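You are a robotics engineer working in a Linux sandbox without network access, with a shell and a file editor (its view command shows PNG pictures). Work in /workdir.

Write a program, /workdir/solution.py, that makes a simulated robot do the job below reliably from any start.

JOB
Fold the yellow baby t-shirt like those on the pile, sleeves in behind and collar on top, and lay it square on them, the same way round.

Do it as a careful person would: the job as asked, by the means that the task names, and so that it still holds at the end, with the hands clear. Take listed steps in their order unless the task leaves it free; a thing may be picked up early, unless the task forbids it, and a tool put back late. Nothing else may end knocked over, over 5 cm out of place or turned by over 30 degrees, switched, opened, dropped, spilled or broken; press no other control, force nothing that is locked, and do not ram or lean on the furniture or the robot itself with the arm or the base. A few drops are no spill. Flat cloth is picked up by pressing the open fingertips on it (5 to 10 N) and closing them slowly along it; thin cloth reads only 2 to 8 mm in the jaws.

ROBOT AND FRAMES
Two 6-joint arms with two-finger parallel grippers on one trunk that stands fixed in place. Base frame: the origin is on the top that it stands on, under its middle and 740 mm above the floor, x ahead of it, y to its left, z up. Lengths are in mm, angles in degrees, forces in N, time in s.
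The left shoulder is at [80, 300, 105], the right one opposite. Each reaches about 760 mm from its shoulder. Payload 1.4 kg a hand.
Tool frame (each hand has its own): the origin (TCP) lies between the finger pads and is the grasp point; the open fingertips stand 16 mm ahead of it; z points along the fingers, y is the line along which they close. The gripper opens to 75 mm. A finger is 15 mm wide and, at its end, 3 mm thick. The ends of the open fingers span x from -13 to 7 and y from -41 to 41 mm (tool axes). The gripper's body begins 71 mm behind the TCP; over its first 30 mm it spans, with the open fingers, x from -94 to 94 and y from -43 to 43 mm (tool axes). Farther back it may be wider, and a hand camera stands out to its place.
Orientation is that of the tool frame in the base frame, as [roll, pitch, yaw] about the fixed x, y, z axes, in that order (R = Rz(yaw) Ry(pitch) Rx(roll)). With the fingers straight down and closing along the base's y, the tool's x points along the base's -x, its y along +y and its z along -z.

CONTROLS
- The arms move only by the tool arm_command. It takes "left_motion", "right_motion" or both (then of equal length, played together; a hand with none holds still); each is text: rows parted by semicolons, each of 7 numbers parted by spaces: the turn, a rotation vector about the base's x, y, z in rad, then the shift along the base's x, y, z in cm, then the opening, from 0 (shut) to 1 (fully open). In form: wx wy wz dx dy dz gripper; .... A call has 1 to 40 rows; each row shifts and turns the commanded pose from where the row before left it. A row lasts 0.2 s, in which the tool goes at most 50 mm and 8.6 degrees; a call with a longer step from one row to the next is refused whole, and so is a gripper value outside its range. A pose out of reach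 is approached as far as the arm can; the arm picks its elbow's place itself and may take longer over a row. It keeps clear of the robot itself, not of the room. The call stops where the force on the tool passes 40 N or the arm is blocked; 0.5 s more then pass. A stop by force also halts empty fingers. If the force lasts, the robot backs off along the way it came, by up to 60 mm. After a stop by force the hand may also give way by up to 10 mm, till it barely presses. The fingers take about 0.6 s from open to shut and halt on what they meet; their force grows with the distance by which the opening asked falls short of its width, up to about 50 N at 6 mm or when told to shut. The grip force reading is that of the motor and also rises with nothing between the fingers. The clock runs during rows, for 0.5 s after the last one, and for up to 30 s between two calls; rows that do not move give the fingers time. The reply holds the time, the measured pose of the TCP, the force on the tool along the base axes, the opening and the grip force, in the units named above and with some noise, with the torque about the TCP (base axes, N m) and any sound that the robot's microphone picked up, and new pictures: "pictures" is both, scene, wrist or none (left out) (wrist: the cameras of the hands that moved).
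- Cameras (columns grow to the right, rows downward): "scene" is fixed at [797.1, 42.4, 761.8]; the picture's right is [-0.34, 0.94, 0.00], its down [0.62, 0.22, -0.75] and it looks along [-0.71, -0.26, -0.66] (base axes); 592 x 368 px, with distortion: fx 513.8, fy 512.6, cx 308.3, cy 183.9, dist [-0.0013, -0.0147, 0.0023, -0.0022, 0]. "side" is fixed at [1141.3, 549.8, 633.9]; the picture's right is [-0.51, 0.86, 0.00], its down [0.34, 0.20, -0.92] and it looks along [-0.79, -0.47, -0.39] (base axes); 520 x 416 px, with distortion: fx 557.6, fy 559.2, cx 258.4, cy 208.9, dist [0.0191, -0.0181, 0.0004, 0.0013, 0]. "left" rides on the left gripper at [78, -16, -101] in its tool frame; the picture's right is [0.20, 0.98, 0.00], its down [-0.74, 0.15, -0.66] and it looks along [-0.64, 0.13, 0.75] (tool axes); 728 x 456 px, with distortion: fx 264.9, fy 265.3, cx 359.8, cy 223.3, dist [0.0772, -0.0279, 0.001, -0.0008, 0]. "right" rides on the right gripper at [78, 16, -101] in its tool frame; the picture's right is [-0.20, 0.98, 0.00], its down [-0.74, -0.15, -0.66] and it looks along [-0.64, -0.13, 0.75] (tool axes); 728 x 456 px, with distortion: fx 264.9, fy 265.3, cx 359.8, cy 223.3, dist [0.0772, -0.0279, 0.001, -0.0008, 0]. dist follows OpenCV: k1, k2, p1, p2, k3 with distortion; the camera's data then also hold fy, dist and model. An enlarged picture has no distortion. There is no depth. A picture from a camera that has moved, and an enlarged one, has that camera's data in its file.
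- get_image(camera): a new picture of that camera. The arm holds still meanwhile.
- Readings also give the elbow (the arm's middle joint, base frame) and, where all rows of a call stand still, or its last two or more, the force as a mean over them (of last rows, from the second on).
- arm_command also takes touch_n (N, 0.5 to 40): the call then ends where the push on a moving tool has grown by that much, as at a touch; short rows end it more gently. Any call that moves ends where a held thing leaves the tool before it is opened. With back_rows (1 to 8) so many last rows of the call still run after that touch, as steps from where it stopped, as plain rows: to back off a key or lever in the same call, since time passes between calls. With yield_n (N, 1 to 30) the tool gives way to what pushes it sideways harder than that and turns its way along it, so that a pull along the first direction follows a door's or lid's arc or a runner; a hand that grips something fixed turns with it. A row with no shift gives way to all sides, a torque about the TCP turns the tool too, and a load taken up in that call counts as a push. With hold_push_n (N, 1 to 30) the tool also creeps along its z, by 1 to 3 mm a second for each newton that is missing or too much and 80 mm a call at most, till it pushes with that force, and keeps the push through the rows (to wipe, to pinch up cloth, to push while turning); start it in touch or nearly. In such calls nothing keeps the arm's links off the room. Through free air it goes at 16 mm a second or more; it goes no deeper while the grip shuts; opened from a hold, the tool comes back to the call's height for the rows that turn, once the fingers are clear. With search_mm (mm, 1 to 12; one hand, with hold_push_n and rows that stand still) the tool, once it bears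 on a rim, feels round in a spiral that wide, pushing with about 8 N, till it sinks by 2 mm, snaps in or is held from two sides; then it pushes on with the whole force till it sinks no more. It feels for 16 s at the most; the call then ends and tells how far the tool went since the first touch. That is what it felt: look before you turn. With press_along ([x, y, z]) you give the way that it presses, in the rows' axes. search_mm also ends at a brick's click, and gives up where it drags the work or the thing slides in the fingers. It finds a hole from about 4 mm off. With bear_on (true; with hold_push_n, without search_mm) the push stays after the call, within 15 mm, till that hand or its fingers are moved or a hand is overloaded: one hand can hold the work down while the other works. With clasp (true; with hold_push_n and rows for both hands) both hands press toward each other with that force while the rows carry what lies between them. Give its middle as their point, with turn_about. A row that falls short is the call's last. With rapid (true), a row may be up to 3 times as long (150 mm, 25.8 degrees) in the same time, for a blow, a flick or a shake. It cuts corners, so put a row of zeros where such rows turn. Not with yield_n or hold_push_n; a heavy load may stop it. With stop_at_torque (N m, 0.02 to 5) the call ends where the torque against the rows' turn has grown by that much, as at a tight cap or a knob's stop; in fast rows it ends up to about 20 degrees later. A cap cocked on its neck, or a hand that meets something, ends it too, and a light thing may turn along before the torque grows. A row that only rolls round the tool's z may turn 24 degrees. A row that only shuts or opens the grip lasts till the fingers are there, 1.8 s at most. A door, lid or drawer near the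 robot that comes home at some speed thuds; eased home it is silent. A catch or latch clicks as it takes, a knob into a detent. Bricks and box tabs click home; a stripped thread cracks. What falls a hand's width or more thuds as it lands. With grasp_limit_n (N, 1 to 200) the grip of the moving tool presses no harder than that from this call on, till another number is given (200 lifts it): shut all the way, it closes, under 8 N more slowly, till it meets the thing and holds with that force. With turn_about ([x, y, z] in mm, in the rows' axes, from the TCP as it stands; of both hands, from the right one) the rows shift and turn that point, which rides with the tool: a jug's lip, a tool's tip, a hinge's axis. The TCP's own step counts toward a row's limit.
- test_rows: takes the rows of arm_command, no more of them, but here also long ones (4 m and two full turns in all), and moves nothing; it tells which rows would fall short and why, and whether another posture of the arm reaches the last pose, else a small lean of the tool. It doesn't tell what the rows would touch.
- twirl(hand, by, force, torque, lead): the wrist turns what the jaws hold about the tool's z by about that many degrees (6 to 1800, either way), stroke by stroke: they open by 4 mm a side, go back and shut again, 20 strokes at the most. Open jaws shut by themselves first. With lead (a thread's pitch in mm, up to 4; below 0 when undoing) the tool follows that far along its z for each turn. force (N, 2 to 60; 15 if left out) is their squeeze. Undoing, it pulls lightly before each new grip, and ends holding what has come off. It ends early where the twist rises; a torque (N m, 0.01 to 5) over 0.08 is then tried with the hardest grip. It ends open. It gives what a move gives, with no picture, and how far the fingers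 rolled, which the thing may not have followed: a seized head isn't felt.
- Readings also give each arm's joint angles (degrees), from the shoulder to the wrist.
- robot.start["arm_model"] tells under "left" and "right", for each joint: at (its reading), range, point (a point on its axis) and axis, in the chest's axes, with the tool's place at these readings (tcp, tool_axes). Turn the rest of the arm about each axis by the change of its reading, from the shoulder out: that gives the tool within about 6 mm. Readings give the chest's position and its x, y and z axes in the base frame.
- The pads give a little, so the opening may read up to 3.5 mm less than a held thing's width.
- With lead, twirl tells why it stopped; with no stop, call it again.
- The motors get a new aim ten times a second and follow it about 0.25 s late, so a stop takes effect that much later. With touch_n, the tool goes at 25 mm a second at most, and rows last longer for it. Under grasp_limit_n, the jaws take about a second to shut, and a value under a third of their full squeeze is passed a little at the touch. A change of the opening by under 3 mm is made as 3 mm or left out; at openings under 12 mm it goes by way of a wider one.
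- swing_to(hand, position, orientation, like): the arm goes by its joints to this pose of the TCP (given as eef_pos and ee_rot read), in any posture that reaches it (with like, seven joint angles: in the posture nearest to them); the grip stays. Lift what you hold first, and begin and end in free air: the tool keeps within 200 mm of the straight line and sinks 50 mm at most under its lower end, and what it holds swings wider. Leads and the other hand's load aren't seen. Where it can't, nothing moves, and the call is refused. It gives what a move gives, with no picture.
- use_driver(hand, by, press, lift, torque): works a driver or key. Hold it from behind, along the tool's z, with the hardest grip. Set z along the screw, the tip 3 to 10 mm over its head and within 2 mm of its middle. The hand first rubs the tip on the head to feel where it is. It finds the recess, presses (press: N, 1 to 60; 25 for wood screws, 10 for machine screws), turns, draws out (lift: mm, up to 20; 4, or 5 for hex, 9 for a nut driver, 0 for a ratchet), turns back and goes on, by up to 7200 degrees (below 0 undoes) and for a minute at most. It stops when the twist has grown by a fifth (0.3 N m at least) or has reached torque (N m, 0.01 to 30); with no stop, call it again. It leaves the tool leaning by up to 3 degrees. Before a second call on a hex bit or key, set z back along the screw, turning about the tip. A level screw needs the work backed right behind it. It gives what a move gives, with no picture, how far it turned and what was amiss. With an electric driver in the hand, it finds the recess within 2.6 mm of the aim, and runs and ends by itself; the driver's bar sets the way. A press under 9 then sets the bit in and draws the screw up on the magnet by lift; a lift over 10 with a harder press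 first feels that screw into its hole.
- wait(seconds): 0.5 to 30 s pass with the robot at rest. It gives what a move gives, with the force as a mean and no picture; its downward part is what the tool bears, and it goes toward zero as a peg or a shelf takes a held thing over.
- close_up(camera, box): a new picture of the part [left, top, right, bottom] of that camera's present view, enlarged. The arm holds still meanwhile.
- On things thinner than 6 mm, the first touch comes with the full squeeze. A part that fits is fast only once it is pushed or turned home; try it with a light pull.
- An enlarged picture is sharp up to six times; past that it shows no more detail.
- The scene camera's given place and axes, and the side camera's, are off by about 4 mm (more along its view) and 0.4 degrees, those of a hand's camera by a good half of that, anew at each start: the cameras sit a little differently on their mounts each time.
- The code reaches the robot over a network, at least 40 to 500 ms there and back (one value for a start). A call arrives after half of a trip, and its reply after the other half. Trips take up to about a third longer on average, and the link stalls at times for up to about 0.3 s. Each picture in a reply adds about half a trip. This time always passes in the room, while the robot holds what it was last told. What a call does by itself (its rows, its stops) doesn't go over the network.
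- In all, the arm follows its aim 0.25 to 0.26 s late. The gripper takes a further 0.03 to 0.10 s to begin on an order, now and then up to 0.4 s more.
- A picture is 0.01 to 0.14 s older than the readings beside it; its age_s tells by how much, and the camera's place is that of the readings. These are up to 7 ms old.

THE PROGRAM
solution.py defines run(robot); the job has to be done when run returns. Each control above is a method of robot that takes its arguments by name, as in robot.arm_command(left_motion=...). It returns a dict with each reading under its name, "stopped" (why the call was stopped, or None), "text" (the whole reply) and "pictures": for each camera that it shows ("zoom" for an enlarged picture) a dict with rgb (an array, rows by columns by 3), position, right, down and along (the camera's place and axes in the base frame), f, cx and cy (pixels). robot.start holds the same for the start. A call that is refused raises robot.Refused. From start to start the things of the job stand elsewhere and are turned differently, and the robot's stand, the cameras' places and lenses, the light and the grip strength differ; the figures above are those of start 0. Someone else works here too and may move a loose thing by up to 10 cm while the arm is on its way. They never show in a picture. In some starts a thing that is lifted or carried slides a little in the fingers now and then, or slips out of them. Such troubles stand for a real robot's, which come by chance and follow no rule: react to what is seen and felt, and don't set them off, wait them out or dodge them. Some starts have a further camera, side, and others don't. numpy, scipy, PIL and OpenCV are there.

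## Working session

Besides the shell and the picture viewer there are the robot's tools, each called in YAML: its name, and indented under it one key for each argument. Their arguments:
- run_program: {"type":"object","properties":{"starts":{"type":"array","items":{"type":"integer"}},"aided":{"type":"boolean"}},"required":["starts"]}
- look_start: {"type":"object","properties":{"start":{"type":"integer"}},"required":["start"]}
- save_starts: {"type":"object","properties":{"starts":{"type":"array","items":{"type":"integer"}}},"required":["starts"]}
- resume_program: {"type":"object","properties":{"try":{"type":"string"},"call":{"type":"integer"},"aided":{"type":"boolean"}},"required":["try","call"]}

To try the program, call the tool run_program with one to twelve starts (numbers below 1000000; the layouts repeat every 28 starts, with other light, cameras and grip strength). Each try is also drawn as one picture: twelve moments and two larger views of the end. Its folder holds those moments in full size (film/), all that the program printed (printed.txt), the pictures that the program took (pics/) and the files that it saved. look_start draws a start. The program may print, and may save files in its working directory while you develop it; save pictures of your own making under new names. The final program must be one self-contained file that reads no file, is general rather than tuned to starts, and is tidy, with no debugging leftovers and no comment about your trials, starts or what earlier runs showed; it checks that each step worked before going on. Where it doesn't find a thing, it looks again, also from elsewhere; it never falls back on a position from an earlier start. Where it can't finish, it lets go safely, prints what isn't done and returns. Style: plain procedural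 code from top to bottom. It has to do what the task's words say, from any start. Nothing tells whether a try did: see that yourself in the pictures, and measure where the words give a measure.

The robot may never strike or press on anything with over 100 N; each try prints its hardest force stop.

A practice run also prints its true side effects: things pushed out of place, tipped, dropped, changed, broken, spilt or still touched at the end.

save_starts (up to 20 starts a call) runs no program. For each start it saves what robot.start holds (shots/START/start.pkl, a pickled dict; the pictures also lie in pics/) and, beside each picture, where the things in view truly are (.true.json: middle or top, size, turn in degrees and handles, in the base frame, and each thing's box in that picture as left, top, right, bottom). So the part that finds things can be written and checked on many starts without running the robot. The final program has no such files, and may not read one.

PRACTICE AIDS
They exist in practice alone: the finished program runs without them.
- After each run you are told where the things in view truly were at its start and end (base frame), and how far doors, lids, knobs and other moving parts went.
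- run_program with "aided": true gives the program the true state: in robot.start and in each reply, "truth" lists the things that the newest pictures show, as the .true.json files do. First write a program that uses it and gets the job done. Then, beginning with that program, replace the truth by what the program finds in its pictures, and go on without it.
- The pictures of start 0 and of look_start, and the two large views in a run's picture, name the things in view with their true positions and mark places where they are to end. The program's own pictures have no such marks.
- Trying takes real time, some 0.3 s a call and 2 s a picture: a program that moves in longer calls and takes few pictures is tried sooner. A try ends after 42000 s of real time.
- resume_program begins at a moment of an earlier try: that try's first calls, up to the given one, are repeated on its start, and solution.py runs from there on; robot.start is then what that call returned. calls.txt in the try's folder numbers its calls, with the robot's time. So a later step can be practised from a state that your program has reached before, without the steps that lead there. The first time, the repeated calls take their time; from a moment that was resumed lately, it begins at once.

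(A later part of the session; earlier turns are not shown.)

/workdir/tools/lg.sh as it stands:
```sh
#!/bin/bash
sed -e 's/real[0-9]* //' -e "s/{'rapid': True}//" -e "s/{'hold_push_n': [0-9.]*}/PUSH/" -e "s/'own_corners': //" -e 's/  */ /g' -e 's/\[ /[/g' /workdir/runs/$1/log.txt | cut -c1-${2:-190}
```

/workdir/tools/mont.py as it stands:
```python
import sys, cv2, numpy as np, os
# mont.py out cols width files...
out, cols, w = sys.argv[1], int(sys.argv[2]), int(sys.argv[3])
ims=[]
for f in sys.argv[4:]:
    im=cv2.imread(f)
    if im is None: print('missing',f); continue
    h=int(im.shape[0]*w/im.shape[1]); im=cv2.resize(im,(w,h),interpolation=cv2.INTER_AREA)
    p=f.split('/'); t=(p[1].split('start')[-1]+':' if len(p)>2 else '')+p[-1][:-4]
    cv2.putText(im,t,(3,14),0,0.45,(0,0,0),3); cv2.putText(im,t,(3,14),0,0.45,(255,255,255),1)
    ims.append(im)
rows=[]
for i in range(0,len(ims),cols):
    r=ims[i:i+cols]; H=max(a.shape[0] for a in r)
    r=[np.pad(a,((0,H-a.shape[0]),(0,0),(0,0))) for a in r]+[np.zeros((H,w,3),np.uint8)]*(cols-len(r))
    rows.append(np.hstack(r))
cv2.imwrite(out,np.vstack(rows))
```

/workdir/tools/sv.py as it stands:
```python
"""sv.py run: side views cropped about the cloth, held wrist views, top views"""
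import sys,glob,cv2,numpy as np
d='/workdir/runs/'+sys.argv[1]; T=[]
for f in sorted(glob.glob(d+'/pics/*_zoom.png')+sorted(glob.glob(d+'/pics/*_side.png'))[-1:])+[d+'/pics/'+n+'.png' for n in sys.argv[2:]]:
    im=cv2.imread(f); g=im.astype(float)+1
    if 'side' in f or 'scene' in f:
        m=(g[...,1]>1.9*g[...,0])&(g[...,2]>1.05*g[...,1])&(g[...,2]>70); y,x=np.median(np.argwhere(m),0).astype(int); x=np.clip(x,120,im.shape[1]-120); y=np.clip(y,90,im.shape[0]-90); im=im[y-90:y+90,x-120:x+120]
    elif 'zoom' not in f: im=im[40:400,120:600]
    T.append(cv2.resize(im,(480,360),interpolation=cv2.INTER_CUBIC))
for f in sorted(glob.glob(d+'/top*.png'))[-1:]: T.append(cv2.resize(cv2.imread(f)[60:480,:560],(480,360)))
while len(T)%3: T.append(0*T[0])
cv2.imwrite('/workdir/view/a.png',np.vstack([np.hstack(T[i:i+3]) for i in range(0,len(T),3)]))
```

```bash
cd /workdir; cat src/act.py src/fold.py src/dbg.py src/ex.py src/e18.py src/e19.py src/e20.py src/off6.py build.sh tools/last.sh tools/b.py tools/L.py
```

```text
# ---------------------------------------------------------------- planning a pinch and a carry

SCOOP = 2.0  # this tilt sets the outer finger on the table while the inner one is on the cloth
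PINCH = 2  # the number of the stop at which the fingers close


def stop(xy, z, turn=0.0, tilt=(0.0, 0.0)):
    """A place of the fingertips, with the hand's turn since the pinch and its wished tilt."""
    return [xy[0], xy[1], z, turn, *tilt]


def tasks(spots, inwards, ways, opening=44.0, slack=30.0, floor=0.0, thick=10.0, brush=0.0, edge=True, firm=0.05):
    """The parts of an action, one for a hand: pinch at spot, closing along inward give or take slack, and carry along way.

    With edge the inner finger is set on spot. The opened fingers leave along their length, after brushing
    over the cloth by brush. firm tells how much it matters that the hand turns as way says.
    """
    ways = np.swapaxes(np.array(ways, float), 0, 1)
    stops = [np.array([stop(spot, floor + z) for spot in spots]) for z in (thick + 65.0, thick + 14.0, 0.0)]
    for goal in ways:
        count = max(length((goal - stops[-1])[:, :3]).max() / 110.0, np.abs(goal - stops[-1])[:, 3].max() / 25.0)
        stops += list(np.linspace(stops[-1], goal, int(count) + 2)[1:])
    for share, rise in ((0.2, 10.0), (1.0, 55.0)):
        stops.append(goal + [stop(-brush * unit(tilt) - share * tilt, rise) for tilt in goal[:, 4:]])
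    return [dict(spot=np.asarray(spot, float), inward=unit(inward), stops=own, opening=wide, slack=slack, edge=edge, firm=firm)
            for spot, inward, own, wide in zip(spots, inwards, np.swapaxes(stops, 0, 1), np.broadcast_to(opening, len(spots)))]


def route_for(hand, job, sense, angles):
    """An arm's places, axes, room and balls for its hand's (yaw, lean, tilt) at each stop, and how awkward these are."""
    stops, (yaw, lean, tilt) = job["stops"], np.moveaxis(angles, -1, 0)
    inward = sense * toward(yaw + 90.0)
    slant = lean[..., None] * toward(yaw) + tilt[..., None] * inward
    axes = tool_axes(yaw, slant)
    opening = job["opening"] * (np.arange(len(stops)) <= PINCH)
    places = tcp_for(stops[:, :3], axes, opening)
    places[..., :2] -= inward * job["edge"] * opening[:, None] / 2.0
    twist = yaw - stops[:, 3]
    awkward = [0.02 * lean, 0.02 * tilt, 0.08 * ((slant * unit(stops[:, 4:])).sum(-1) - length(stops[:, 4:])),
               0.08 * (yaw[..., [PINCH]] - yaw_for(hand, job, sense)), 0.05 * lean[..., [PINCH]],
               job["firm"] * (twist[..., -5:] - twist[..., [PINCH]])]
    steady = np.r_[0.3, 1.0, 0.3, np.full(len(stops) - 6, 0.12), 0.5, 0.3]
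    awkward += [steady * np.diff(angle) for angle in (twist, lean, tilt)]
    return places, axes, *room_for(hand, places, axes), np.concatenate(awkward, -1)


def yaw_for(hand, job, sense):
    way = bearing(hand, job["spot"])
    return way + wrap(heading(job["inward"]) - 90.0 * sense - way)


def refined(jobs, senses):
    """(cost, jobs, each hand's places and axes) with the least awkward angles that leave the arms room, or None."""
    count = len(next(iter(jobs.values()))["stops"])
    if len(jobs) == 2 and unit((jobs["left"]["stops"] - jobs["right"]["stops"])[:, :2])[:, 1].min() < -0.75:
        return None
    start, free = np.zeros((2, len(jobs), count, 3))
    for i, (hand, job) in enumerate(jobs.items()):
        ways = bearing(hand, job["stops"])
        rolls = np.clip(yaw_for(hand, job, senses[i]) + job["stops"][:, 3] - ways, -100.0, 100.0)
        start[i], free[i] = np.c_[ways + rolls, 20.0 * toward(-rolls) * [1.0, senses[i]]], (100.0, 80.0, 80.0)
        start[i, PINCH], free[i, PINCH] = (yaw_for(hand, job, senses[i]), 0.0, SCOOP * job["edge"]), (job["slack"], 45.0, 0.1)
        if abs(start[i, PINCH, 0] - ways[PINCH]) > 112.0 + job["slack"]:
            return None

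    def judged(x):
        angles = x.reshape(-1, *start.shape)
        routes = [route_for(hand, jobs[hand], senses[i], angles[:, i]) for i, hand in enumerate(jobs)]
        balls = [route[3] for route in routes] + [arm_balls(hand, PARKED[hand]) for hand in HANDS if hand not in jobs]
        room = np.concatenate([route[2] for route in routes] + [(gaps(*balls) - APART) / 2.0], -1).reshape(len(angles), -1)
        return np.concatenate([np.maximum(0.0, 6.0 - room)] + [route[4] for route in routes], -1), room, routes

    def slopes(x):
        faults = judged(np.vstack([x, x + 0.01 * np.eye(len(x))]))[0]
        return (faults[1:] - faults[0]).T / 0.01

    fit = least_squares(lambda x: judged(x)[0][0], start.ravel(), slopes, ((start - free).ravel(), (start + free).ravel()),
                        ftol=3e-3, max_nfev=40)
    _, room, routes = judged(fit.x)
    state["why"] = state.get("why", []) + [(list(jobs), senses, round(fit.cost), room.reshape(count, -1).min(1).round(), room.reshape(count, -1).argmin(1), fit.nfev)]
    return (fit.cost, jobs, {hand: (route[0][0], route[1][0]) for hand, route in zip(jobs, routes)}) if room.min() > 1.5 else None


def best_plan(actions):
    """The best plan for any of these actions, with either hand in either part, or None."""
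    plans = [refined(dict(zip(hands, parts)), senses) for parts in actions for hands in itertools.permutations(HANDS, len(parts))
             for senses in itertools.product((1.0, -1.0), repeat=len(parts))]
    return min(filter(None, plans), key=lambda plan: plan[0], default=None)


# ---------------------------------------------------------------- pinching and carrying

def near(spot, radius):
    mask = np.zeros(CELLS, np.uint8)
    return cv2.circle(mask, [int(i) for i in cell(spot)[::-1]], radius, 1, -1) > 0


def local_shift(camera, mask, spot, height):
    """How far from its place in mask this camera sees the shirt's outline near spot, and the share that still differs."""
    cloth, seen = cloth_in(camera, height)
    window = seen & near(spot, 55)
    return best_shift(mask, cloth, window, 12.0) if window.any() else (np.zeros(2), 1.0)


def approach(jobs, routes):
    """Brings the open fingers over their spots; the other arm waits aside."""
    goals = {**PARKED, **{hand: joints_for(hand, places[0], axes[0])[0] for hand, (places, axes) in routes.items()}}
    swing(goals, max(job["opening"] for job in jobs.values()), rest=2, pictures="wrist")
    return {camera["hand"]: camera for camera in cameras_in(state["last"])}


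def holds(hand):
    return width(hand) > 1.0 and state["last"][hand + "_grip_force"] > 3.5


def pinch(jobs, routes):
    """Presses the open fingertips on the cloth and closes them along it; tells whether each hand has got some."""
    if not (move({hand: [(places[1], axes[PINCH], jobs[hand]["opening"])] for hand, (places, axes) in routes.items()})
            and move({hand: [(places[PINCH] + at(0.8 * lag(hand), height), axes[PINCH], jobs[hand]["opening"]) for height in (14.0, 0.0)]
                      for hand, (places, axes) in routes.items()})):
        return False
    rows, count = {}, round(max(job["opening"] for job in jobs.values()) / 12.0)
    for hand, job in jobs.items():
        along = at(routes[hand][1][PINCH, :, 1], 0.0)
        along *= np.sign(along[:2] @ job["inward"])
        say("  inner finger off", hand, (pose(hand)[0] + pose(hand)[1] @ FINGERTIPS + along * job["edge"] * job["opening"] / 2)[:2] - job["spot"], "along", along)
        rows[hand] = [(np.zeros(3), 0.5 * along * side, job["opening"]) for side in (-1, 1) * 2]
        rows[hand] += [(np.zeros(3), (0.45 * job["opening"] / count if job["edge"] and i < count else 1.2 * (-1) ** i) * along,
                        max(0.0, 1.0 - (i + 1) / count) * job["opening"]) for i in range(count + 1)]
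    if not send(rows, hold_push_n=state.get("push", 9.0), press_along=[0, 0, -1]):
        move({hand: [(pose(hand)[0] + dz * UP, pose(hand)[1], 0.0) for dz in (0.5, 1.0, 1.5)] for hand in jobs})
    return all(map(holds, jobs))


def opening_steps(p, axes, opening=24.0):
    """Opens the fingers in place, without pressing the lower one down."""
    return [(p + (rise + opening / 2.0 * abs(axes[2, 1])) * UP, axes, opening) for rise in (0.0, 2.0)]


def let_go(hands):
    paths = {}
    for hand in hands:
        p, axes = pose(hand)
        paths[hand] = opening_steps(p, axes, 40.0) + [(p + 45.0 * UP, axes, 40.0)]
    move(paths)


def act(planned, mask=None):
    """Does a planned action: looks closely, pinches, carries and lets go. Tells whether all of it went through."""
    _, jobs, routes = planned
    cameras = approach(jobs, routes)
    for hand, job in jobs.items():
        if mask is not None:
            shift, misfit = local_shift(cameras[hand], mask, job["spot"], job["stops"][1:3, 2].mean() - 5.0)
            say("close look", hand, job["spot"], shift, round(float(misfit), 2))
    if not pinch(jobs, routes):
        let_go(jobs)
        return False
    paths = {}
    for hand, (places, axes) in routes.items():
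        paths[hand] = [(p, a, 0.0) for p, a in zip(places[3:-2], axes[3:-2])]
        paths[hand] += opening_steps(*paths[hand][-1][:2]) + [(p, a, 24.0) for p, a in zip(places[-2:], axes[-2:])]
    if state.get("peek"):
        n = len(places) - 5
        cuts = [0] + [n - k for k in state["peek"]]
        for part in map(slice, cuts, cuts[1:]):
            move({hand: path[part] for hand, path in paths.items()})
            peek()
        paths = {hand: path[cuts[-1]:] for hand, path in paths.items()}
    if move(paths, state.get('speed', 48.0)):
        return True
    let_go(jobs)
    return False


# ---------------------------------------------------------------- the actions on the shirt

def laying(spots, inwards, normal, apart, hang, end, goal):
    """Ways to lift the edge between two spots till the shirt hangs, turn its normal to goal, and draw it down to end."""
    middle, back = np.mean(spots, 0), -toward(goal)
    top = end + (hang + 100.0) * back
    way = [(0.85 * middle + 0.15 * top, 80.0, 0.0, 0.0), (0.55 * middle + 0.45 * top, 0.9 * hang, 0.4, 0.0), (top, hang + 20.0, 1.0, 0.0),
           (top - 140.0 * back, hang - 45.0, 1.0, 0.0), (end + 50.0 * back, 35.0, 1.0, 0.0), (end, 8.0, 1.0, 10.0)]
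    return [tasks(spots, inwards, [[stop(xy + apart / 2 * toward(heading(spot - middle) + share * turn), z, share * turn, -tilt * toward(goal))
                                    for xy, z, share, tilt in way] for spot in spots], slack=50.0, brush=10.0)
            for turn in wrap(goal - normal) + np.array([0.0, -360.0, 360.0]) if abs(turn) < 200.0]


def reach_of(mask, frame, axis, place):
    """The least and the greatest coordinate of the mask along one axis of the frame, at this place on the other."""
    points = into(frame, points_of(mask))
    off = np.abs(points[:, 1 - axis] - place)
    return np.percentile(points[off < off.min() + 5.0, axis], [0.3, 99.7])


def edge_at(mask, frame, u, side):
    return (side * reach_of(mask, frame, 1, u)).max()


def tucking(mask, frame, side):
    """frame: origin in the collar."""
    out = side * frame[1][1]
    hem, shoulder = reach_of(mask, frame, 0, side * 84.0) + [30.0, -24.0]
    ways = [[stop(out_of(frame, (u, side * (v - a * k))), 8.0 + (z - 8.0) * k, 0.0, -out * tilt)
             for a, z, tilt in ((45, 55, 0), (95, 105, 10), (95, 88, 20), (55, 60, 30), (18, 33, 40), (-4, 12, 40))]
            for u, v, k in ((hem - 4.0, 47.0, 0.75), (shoulder + 4.0, 55.0, 1.0))]
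    spots = out_of(frame, [(hem, side * (edge_at(mask, frame, hem, side) - 75.0)), (shoulder, side * 55.0)])
    return [tasks(spots, [-out, -out], ways, 40.0, 20.0)]


def stacking(mask, frame, pile, u=-52.0, a0=35.0):
    """pile: origin in the pile's middle, first axis toward its collar."""
    ways, turn = [], wrap(heading(pile[1][0]) - heading(frame[1][0]))
    for side in (1.0, -1.0):
        top = out_of(pile, (a0, 0.0))
        way = [stop(xy + side * 52.0 * toward(heading(frame[1][1]) + share * turn), z, share * turn) for xy, z, share in (
            (out_of(frame, (u - 45.0, 0.0)), 55.0, 0.0), (out_of(frame, (u - 200.0, 0.0)), 240.0, 0.0), (out_of(frame, (u - 200.0, 0.0)), 325.0, 0.3), (top, 335.0, 1.0))]
        ways.append(way + [stop(out_of(pile, (a, side * 52.0)), z, turn, -tilt * pile[1][0]) for a, z, tilt in ((a0, 312, 0), (-40, 265, 0), (-85, 178, 0), (-50, 138, 0), (5, 98, 0), (36, 62, 10))])
    spots = out_of(frame, [(u, side * (edge_at(mask, frame, u, side) - 26.0)) for side in (1.0, -1.0)])
    return [tasks(spots, [-frame[1][1], frame[1][1]], ways, 48.0, 25.0, thick=25.0)]

import time, pickle, json
np.set_printoptions(precision=1, suppress=True, linewidth=200)
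T0 = time.time()
def say(*a):
    with open('log.txt', 'a') as f: print(*a, file=f)
def log(rows, options, r):
    s = ' | '.join('%s %s lag%s F%s w%.1f' % (h[0], np.round(pose(h)[0] + pose(h)[1] @ FINGERTIPS).astype(int), np.round(lag(h)).astype(int), np.round(r[h + '_wrist_force']).astype(int), width(h)) for h in rows)
    keys = tuple(k + ':' for k in r if 'reach' not in k and 'sound' not in k) + ('left joints allow', 'right joints allow')
    extra = [l for l in r['text'].split('\n') if not l.startswith(keys)]
    say('  t%.1f real%.0f n%d %s %s %s %s' % (r['time_s'], time.time() - T0, len(next(iter(rows.values()))), s, {k: v for k, v in options.items() if k != 'pictures'} or '', r['stopped'] or '', ' '.join(extra)[:300]))
    with open('replies.txt', 'a') as f: print(r['text'], '\n', file=f)
    note(r)
def note(r):
    for t in r.get('truth', []) or []:
        if t['name'] == 'baby t-shirt': state['truth'] = t
        if t['name'].startswith('folded') and t['centre'][2] > 20: state['true pile'] = t
def truth(cam='scene', tag=''):
    for c in (cam, 'side', 'scene'):
        r = state['robot'].get_image(camera=c)
        state['truth'] = None; note(r)
        if state['truth']: break
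    t = state['truth']
    say('TRUTH', tag, {k: (np.round(v).astype(int).tolist() if isinstance(v, list) else v) for k, v in t.items() if k in ('own_corners', 'neck', 'lies_open', 'top_z', 'centre')})
    return t
def shown(rgb, mask=None, marks=()):
    im = np.clip(rgb * 125, 0, 255).astype(np.uint8).copy()
    if mask is not None: im[mask & ~grown(mask, -1)] = (255, 0, 255)
    for k, m in enumerate(marks):
        c = cell(m); cv2.circle(im, (int(c[1]), int(c[0])), 4, [(255, 0, 0), (0, 0, 255), (0, 255, 0), (0, 255, 255), (255, 255, 255), (0, 0, 0)][k % 6], -1)
    (x0, y0), (x1, y1) = cell([50, -420]), cell([570, 340])
    return im[x0:x1, y0:y1][::-1, ::-1]
def keep(tag, cameras, mask=None, marks=()):
    n = state['kept'] = state.get('kept', 0) + 1
    views = [top_view(c) for c in cameras]
    rgb = views[0][0].copy()
    for v, s in views[1:]: rgb[~views[0][1] & s] = v[~views[0][1] & s]
    cv2.imwrite('top%02d_%s.png' % (n, tag), shown(rgb, mask, marks)[:, :, ::-1])
    pickle.dump(dict(cameras=cameras, truth=state.get('truth'), marks=marks), open('top%02d_%s.pkl' % (n, tag), 'wb'))
    t = state.get('truth')
    say('KEPT', n, tag, 'area', None if mask is None else int(mask.sum()), t and {k: (np.round(v).astype(int).tolist() if isinstance(v, list) else v) for k, v in t.items() if k in ('own_corners', 'neck', 'lies_open', 'top_z')})
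def why(choices=None):
    for w in state.pop('why', []): say('WHY', *w)
def zoom(point, size, cam='side'):
    c = state.get('cam' + cam) or state.setdefault('cam' + cam, look(cam)); u, v = project(c, point); r = size / 2 * c['lens'][0, 0] / length(point - c['position']); h, w = c['rgb'].shape[:2]
    u, v = np.clip(u, r * 1.25, w - r * 1.25), np.clip(v, r, h - r)
    return state['robot'].close_up(camera=cam, box=[int(u - r * 1.25), int(v - r), int(u + r * 1.25), int(v + r)])
def peek():
    P = np.array([pose(h)[0] for h in HANDS]); p = P[P[:, 0].argmax()] if np.ptp(P[:, 0]) > 150 else P.mean(0)
    note(zoom(at(p, p[2] / 2), max(190.0, p[2] + 40))); t = state['truth']
    say('TRUTH', {k: (np.round(v).astype(int).tolist() if isinstance(v, list) else v) for k, v in t.items() if k in ('own_corners', 'neck')})

def edge(mask, frame, u, side):
    q = into(frame, points_of(mask)); return side * (side * q[np.abs(q[:, 0] - u) < 5, 1]).max()
def ends(mask, frame, v):
    q = into(frame, points_of(mask)); u = q[np.abs(q[:, 1] - v) < 5, 0]; return u.min(), u.max()
def do(tag, choices, cams, mask):
    state['why'] = []; p = best_plan(choices)
    keep(tag, cams, mask, [j['spot'] for j in (p[1].values() if p else choices[0])] + [j['stops'][-3, :2] for j in (p[1].values() if p else choices[0])])
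    if p is None: why(choices); raise Failed('no plan ' + tag)
    state['did'] = p[1]; say(tag, 'cost', p[0]); ok = act(p, mask); say(tag, 'ok', ok)
    return ok
def first():
    r = state['robot'].start
    return cameras_in(r) if state['last'] is r and 'left' in r['pictures'] and r['time_s'] > 1 else survey()
def run(robot):
    begin(robot); note(robot.start); state['errors'] = {h: np.array(OFF[h]) for h in HANDS}; state['f'] = frame_at((150.3, -50), -2.2)
    state['true pile'] = dict(centre=[275, 166, 30], yaw=95)
    try: steps()
    except Failed as e: print(e)
    except SystemExit: return
    cams = survey(); keep('end', cams, shirt_mask(cams)); truth('side')
    print('real', int(time.time() - T0))
def fr(x, y, hd): return frame_at(out_of(frame_at((x, y), hd), -MIDDLE), hd)
def hem_spots(mask):
    c = np.array(state['truth']['own_corners'])[:2, :2]; a = heading(c[1] - c[0]) + 90
    f = frame_at(c.mean(0), a if toward(a) @ (points_of(mask).mean(0) - c.mean(0)) > 0 else a + 180); spots = []
    for side in (1, -1):
        v = edge(mask, f, 22, side) - 22 * side; spots.append(out_of(f, (ends(mask, f, v)[0] + 22, v)))
    return np.array(spots), f

def flip(cams):
    mask = shirt_mask(cams); lie = fitted_lies(mask)[0][1]; f = fr(*lie[:3]); state['peek'] = (6,)
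    spots = out_of(f, [(ends(mask, f, v)[1] - 22, v) for v in (105, -105)])
    return do('flip', laying(spots, [-f[1][0]] * 2, lie[2] + 180, 212, 275, np.array([170., -80]), 180), cams, mask)
def hem(cams):
    mask = shirt_mask(cams); spots, f = hem_spots(mask); state['peek'] = (6,)
    return do('hem', laying(spots, [f[1][0] - f[1][1], f[1][0] + f[1][1]], heading(-f[1][0]), 204, 305, out_of(fr(290, -120, 95), (22, 0)), 275), cams, mask)
def steps():
    flip(first()) or flip(survey())
    hem(survey()) or hem(survey())

def sh(cams):
    mask = shirt_mask(cams); f = fr(295, -155, 100)
    f = refitted(f, mask, OUTLINE[OUTLINE[:, 0] > 295])[0]; state['f'] = fr(285, -70, 170)
    spots = out_of(f, [(ends(mask, f, v)[1] - 22, v) for v in (100, -95)])
    return do('sh', laying(spots, [-f[1][0]] * 2, heading(f[1][0]), 204, 280, out_of(state['f'], (275, 0)), 170), cams, mask)
def steps():
    sh(first()) or sh(survey())

def fitf(cams, mask, done):
    f, s = collar_in(cams, mask, 6 if done == 0 else 12, (165, 180, 195)); f = frame_at(f[0], state['hd']); lo, hi = reach_of(mask, f, 1, -280)
    state['hd'] = heading(f[0] - out_of(f, (-280, hi - 70 if done == 1 else (lo + hi) / 2))); f = frame_at(f[0], state['hd'])
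    say('frame', f[0], round(state['hd'], 1), round(s, 2), 'edges', [[int(edge_at(mask, f, u, s)) for u in (-295, -220, -150, -80, -30)] for s in (1, -1)], 'ends', *[reach_of(mask, f, 0, v) for v in (60, 0, -60)])
    return f
def tuck(side, cams):
    mask = shirt_mask(cams); f = fitf(cams, mask, side < 0); state['peek'] = (4, 0)
    return do('tuck', tucking(mask, f, side), cams, mask)
def z(cams):
    mask = shirt_mask(cams); f = fitf(cams, mask, 2); state['peek'] = (6, 3)
    return do('z', stacking(mask, f, frame_at((291, 194), 182)), cams, mask)
def steps():
    state['hd'] = 178
    tuck(1, first()) or tuck(1, survey())
    tuck(-1, survey()) or tuck(-1, survey())
    z(survey()) or z(survey())
OFF = {'left': [-0.48, 0.24, 0.257, -1.419, 1.833, 0.025, -4.678, -0.839, -2.316, -0.113, 0.053, -0.014, 3.401, 0.304, -8.829], 'right': [0.028, 0.496, 0.796, -2.559, -1.072, -4.962, -6.283, 5.429, -0.855, 0.189, 0.443, -0.045, 2.637, 1.472, -8.225]}
#!/bin/bash
# build.sh part... : solution.py = library + parts
cd /workdir; (cd src; cat kin.py mot.py vis.py top.py fit.py act.py fold.py dbg.py "$@") > solution.py
#!/bin/bash
cd /workdir; R=${1:-$(ls runs|tail -1)}; tools/lg.sh $R | grep -v "close look\|inner finger" | grep -v " n2 " | sed "s/{'hold_push_n.*/PUSH/"; python3 tools/sv.py $R; python3 tools/mont.py view/b.png 3 500 runs/$R/top*.png; date; tail -3 runs/$R/calls.txt
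exec(open('/workdir/solution.py').read())
import sys,os; os.chdir('/tmp/mock')
def say(*a): print(*a)
state['errors']={h:np.array(OFF[h]) for h in HANDS}
D=pickle.load(open('/workdir/runs/'+sys.argv[1],'rb')); first=survey=lambda:D['cameras']; state['truth']=D['truth']; state['f']=frame_at((150.3,-50),-2.2)
state['true pile']=dict(centre=[275,166,30],yaw=95)
def act(p,m):
    for h,(P,A) in p[2].items(): print(h); print(np.c_[P+A@FINGERTIPS,np.degrees(np.arcsin(A[:,:2,2])),heading(-A[:,:,0]),room_for(h,P,A)[0].min(1)].round())
    return True
exec(sys.argv[2])
import numpy as np, pickle, sys, cv2
src=''.join(open('/workdir/src/'+f+'.py').read() for f in ('kin','mot','vis','top','fit','act','fold','dbg','off6'))
exec(src)
state['errors']={h:np.array(OFF[h]) for h in HANDS}
def say(*a): print(*a)
def replies(run):
    R={}
    for blk in open('/workdir/runs/%s/replies.txt'%run).read().split('time_s: ')[1:]:
        d={'text':blk}
        for l in blk.split('\n')[1:]:
            if ':' in l:
                k,v=l.split(':',1)
                try: d[k]=eval(v)
                except: pass
        R[float(blk.split()[0])]=d
    return R
```

```bash
cd /workdir; ls runs/043_start6 runs/043_start6/film | head -50; tools/last.sh 043_start6 | tail -40; ls view | head -30
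```

```text
runs/043_start6:
calls.txt
film
film.png
log.txt
pics
printed.txt
replies.txt
solution.py
top01_tuck.pkl
top01_tuck.png
top02_tuck.pkl
top02_tuck.png
top03_z.pkl
top03_z.png
top04_end.pkl
top04_end.png

runs/043_start6/film:
00_225s.png
01_238s.png
02_238s.png
03_253s.png
04_253s.png
05_267s.png
06_267s.png
07_285s.png
08_285s.png
09_304s.png
10_304s.png
11_305s.png
tuck cost 30.27919235130057
 t237.6 n25 l [438 -129 86] lag[2 -5 -4] F[-3 5 -1] w40.0 | r [167 -127 77] lag[0 3 -2] F[-1 0 1] w40.0 
 t242.6 n8 l [450 -126 3] lag[-7 7 -5] F[-1 -4 10] w3.0 | r [177 -113 -4] lag[-2 10 -5] F[0 0 6] w3.4 PUSH
 t244.1 n4 l [453 -45 78] lag[-3 1 9] F[0 -1 -2] w3.0 | r [180 -10 107] lag[-3 1 -1] F[1 -2 -2] w3.4 
TRUTH {[[466, -55, 26], [473, 50, 8], [281, 101, 13], [207, -52, 9]], 'neck': [144, 9, 62]}
 t246.5 n5 l [442 -110 8] lag[3 -8 10] F[3 -4 2] w3.0 | r [172 -115 20] lag[-2 6 -4] F[1 1 2] w3.4 
TRUTH {[[473, -77, 2], [473, 52, 8], [272, 100, 13], [212, -54, 1]], 'neck': [140, -57, 9]}
 t248.6 n5 l [443 -159 67] lag[-1 1 6] F[-3 6 -1] w24.2 | r [173 -148 74] lag[-5 0 -3] F[-1 0 -2] w24.3 
tuck ok True
 t253.2 n19 l [347 12 429] lag[-2 0 6] F[0 -1 -3] w0.0 | r [351 -158 393] lag[-4 2 -3] F[-2 2 -3] w0.0 
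frame [142. -59.] -180.0 1.13 edges [[67, 72, 74, 79, 78], [110, 109, 124, 142, 98]] ends [-338. -2.] [-326.2 -2. ] [-325.3 -3. ]
KEPT 2 tuck area 63709 {'top_z': 31.0, [[473, -76, 2], [473, 53, 8], [272, 100, 13], [212, -54, 1]], 'lies_open': 0.69, 'neck': [142, -59, 2]}
tuck cost 12.06792061779188
 t260.1 n22 l [184 20 72] lag[1 -4 5] F[1 -3 0] w40.0 | r [437 -1 81] lag[1 -2 -3] F[-4 -4 -2] w40.0 
 t265.5 n8 r [443 -10 -4] lag[-1 -7 -5] F[0 5 10] w3.2 | l [190 1 -3] lag[-3 -9 -5] F[-1 2 12] w3.4 PUSH
 t267.0 n4 r [440 -79 79] lag[0 -4 5] F[0 0 -2] w3.2 | l [181 -93 104] lag[0 -6 2] F[1 0 0] w3.4 
TRUTH {[[476, -77, 2], [467, -70, 55], [209, -32, 19], [215, -54, 1]], 'neck': [142, -100, 42]}
 t269.2 n6 r [431 -13 10] lag[9 5 7] F[2 5 -1] w3.0 | l [179 14 8] lag[2 -13 5] F[0 -2 0] w3.4 
TRUTH {[[468, -76, 2], [469, -31, 2], [210, -17, 7], [216, -52, 1]], 'neck': [139, -48, 5]}
 t271.3 n5 r [439 33 71] lag[1 -2 2] F[0 2 1] w24.2 | l [184 40 70] lag[-2 0 -1] F[-1 0 -1] w24.3 
tuck ok True
 t276.1 n20 l [348 15 437] lag[-3 -3 -2] F[-2 1 -5] w0.0 | r [349 -157 387] lag[-2 1 3] F[3 0 3] w0.0 
frame [136. -53.] 179.3 1.15 edges [[63, 72, 73, 75, 76], [63, 65, 68, 77, 75]] ends [-337.8 -5.8] [-329.3 -5. ] [-330.3 -4.3]
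KEPT 3 z area 46969 {'top_z': 29.0, [[468, -76, 2], [469, -33, 2], [210, -17, 7], [216, -52, 1]], 'lies_open': 0.51, 'neck': [140, -48, 2]}
z cost 18.545194197198832
 t285.1 n22 l [185 22 93] lag[4 -1 -2] F[-1 1 1] w48.3 | r [179 -130 91] lag[4 1 1] F[1 2 1] w48.2 
 t290.1 n9 r [195 -106 -4] lag[-3 4 -5] F[-1 -3 12] w5.0 | l [186 2 -1] lag[5 -7 -5] F[0 5 12] w5.4 PUSH
 t294.1 n16 r [251 142 336] lag[6 -1 2] F[0 -4 -4] w5.0 | l [256 250 343] lag[-2 -5 0] F[-1 1 0] w3.5 
TRUTH {[[259, 130, 83], [234, 283, 114], [248, 258, 258], [225, 136, 245]], 'neck': [208, 199, 322]}
 t296.2 n6 r [374 138 182] lag[4 7 -1] F[0 0 1] w5.0 | l [365 250 182] lag[9 -1 1] F[0 0 1] w3.5 
TRUTH {[[310, 113, 22], [317, 315, 2], [368, 267, 94], [354, 139, 93]], 'neck': [329, 195, 168]}
 t299.1 n9 r [244 150 120] lag[3 -9 -1] F[1 2 -2] w23.8 | l [249 244 117] lag[-5 0 3] F[1 0 -1] w24.5 
z ok True
 t304.0 n21 l [344 15 436] lag[1 -3 -1] F[-2 1 -5] w0.0 | r [346 -157 390] lag[1 1 0] F[-2 2 -3] w0.0 
KEPT 4 end area 36148 {'top_z': 87.0, [[310, 113, 22], [308, 316, 2], [330, 275, 45], [321, 139, 46]], 'lies_open': 0.39, 'neck': [213, 196, 42]}
TRUTH {'centre': [329, 205, 45], 'top_z': 87.0, [[310, 113, 22], [308, 316, 2], [330, 275, 45], [321, 139, 46]], 'lies_open': 0.39, 'neck': [213, 196, 42]}
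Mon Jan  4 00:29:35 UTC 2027
109 299.1 s arm_command
110 304.0 s arm_command
111 304.5 s get_image
a.png
b.png
m0.png
m1.png
m2.png
```

View /workdir/start0/pics/000_scene.png

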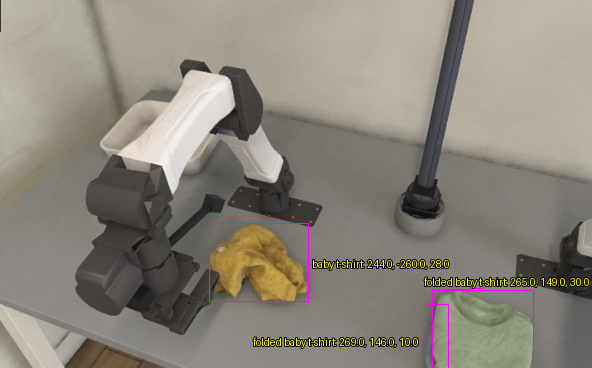

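View /workdir/view/a.png

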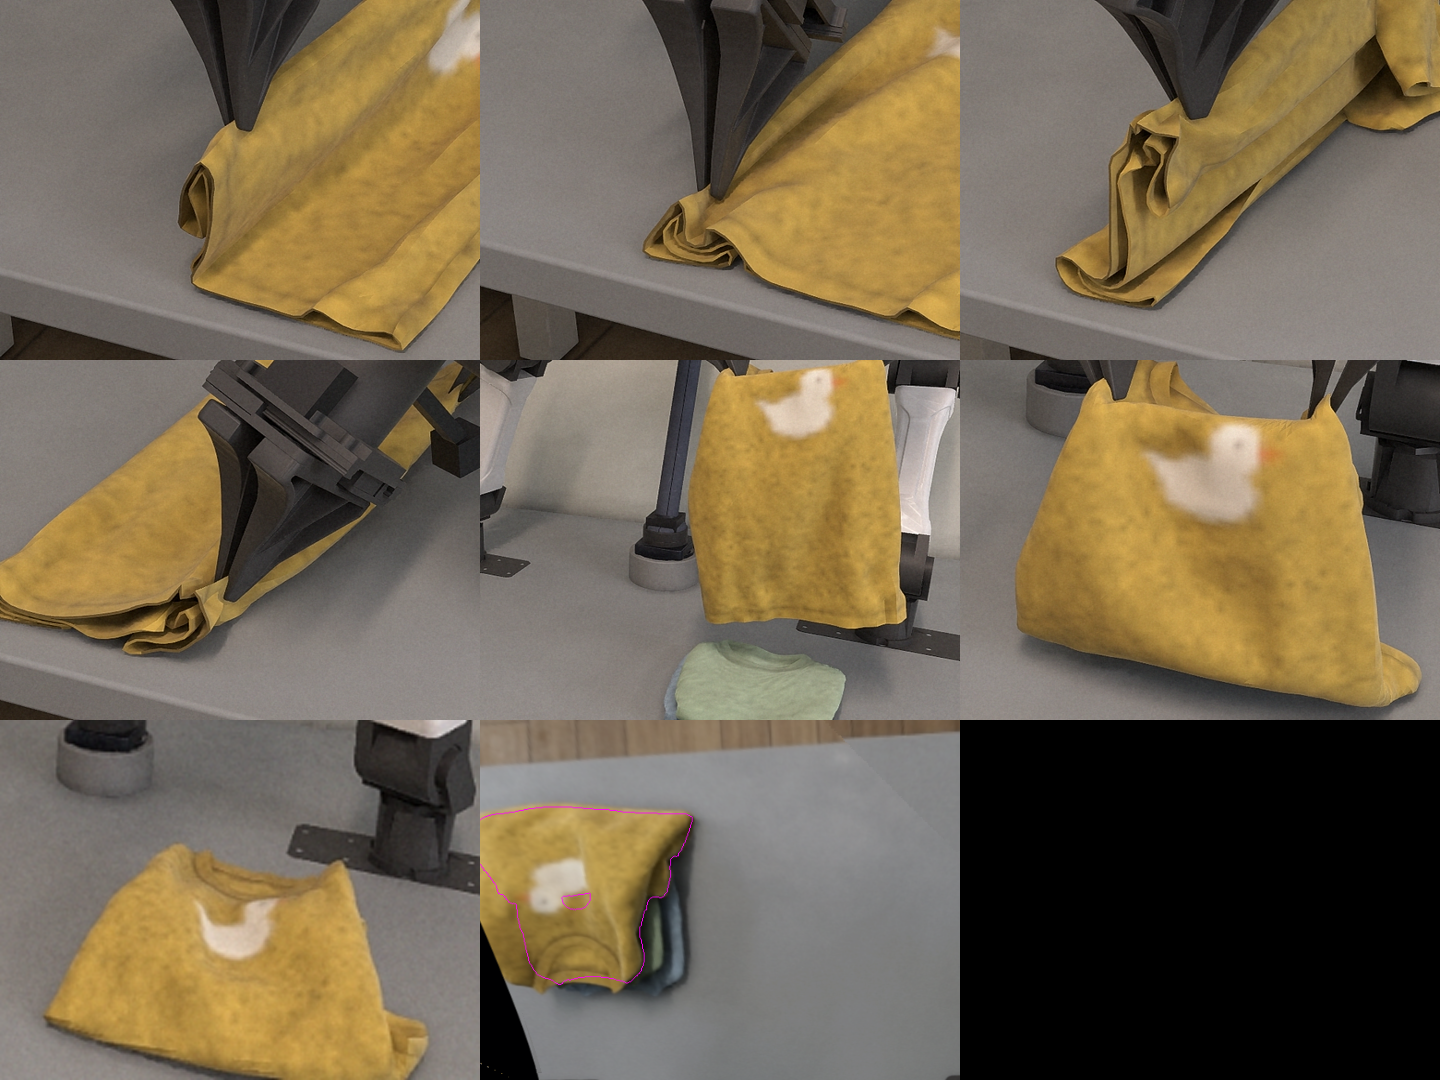

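View /workdir/view/b.png

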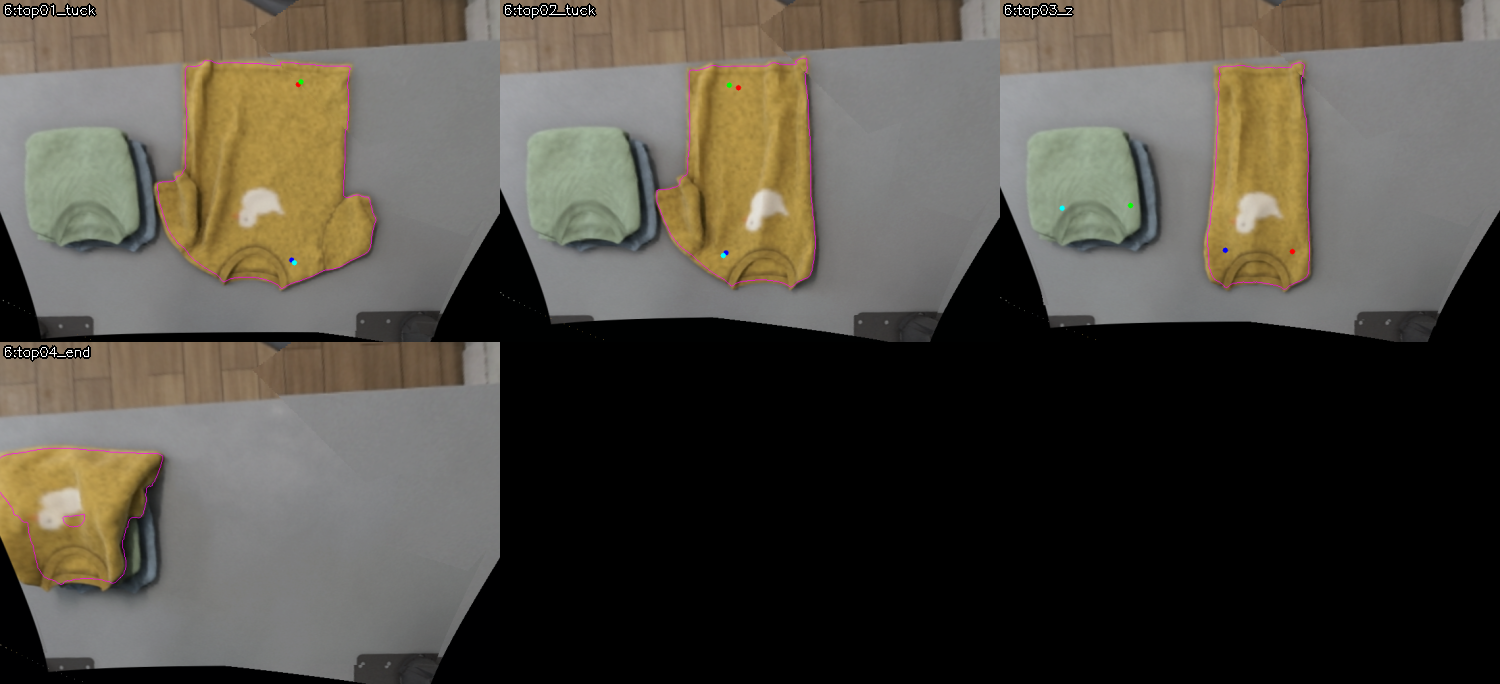

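```bash
cd /workdir; ls runs; ls old old/*/; nproc
```

```text
004_start0
005_start0
005_start15
005_start8
005_start9
006_start0
006_start15
006_start8
006_start9
007_start0
007_start15
007_start20
007_start3
007_start7
007_start9
008_start0
008_start1
008_start10
008_start14
008_start2
008_start3
008_start4
008_start5
008_start6
008_start7
008_start8
008_start9
009_start0
009_start1
010_start0
010_start1
010_start3
010_start9
011_start6
012_start6
013_start6
014_start6
015_start0
015_start11
015_start14
015_start2
015_start5
015_start6
015_start7
015_start9
016_start6
017_start6
018_start6
019_start6
020_start6
021_start6
022_start6
023_start6
024_start6
025_start6
026_start6
027_start6
028_start6
029_start6
030_start6
031_start6
032_start6
033_start6
034_start6
035_start6
036_start6
037_start6
038_start6
039_start6
040_start6
041_start6
042_start6
043_start6
old:
act.py
dbg.py
e1.py
e2.py
e3.py
e4.py
e5.py
e6.py
kin.py
lib0.py
mot.py
top.py
v2
v3
v4
vis.py

old/v2/:
act.py
dbg.py
e1.py
e2.py
e3.py
e4.py
e5.py
e6.py
e7.py
e8.py
e9.py
kin.py
lib0.py
mot.py
off6.py
top.py
vis.py

old/v3/:
act.py
dbg.py
e1.py
e10.py
e11.py
e12.py
e2.py
e3.py
e4.py
e5.py
e6.py
e7.py
e8.py
e9.py
fit.py
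kin.py
lib0.py
mot.py
off6.py
top.py
vis.py

old/v4/:
act.py
dbg.py
e1.py
e10.py
e11.py
e12.py
e13.py
e14.py
e15.py
e16.py
e17.py
e2.py
e3.py
e4.py
e5.py
e6.py
e7.py
e8.py
e9.py
ex.py
fit.py
fold.py
kin.py
lib0.py
mot.py
off6.py
top.py
vis.py
2
```

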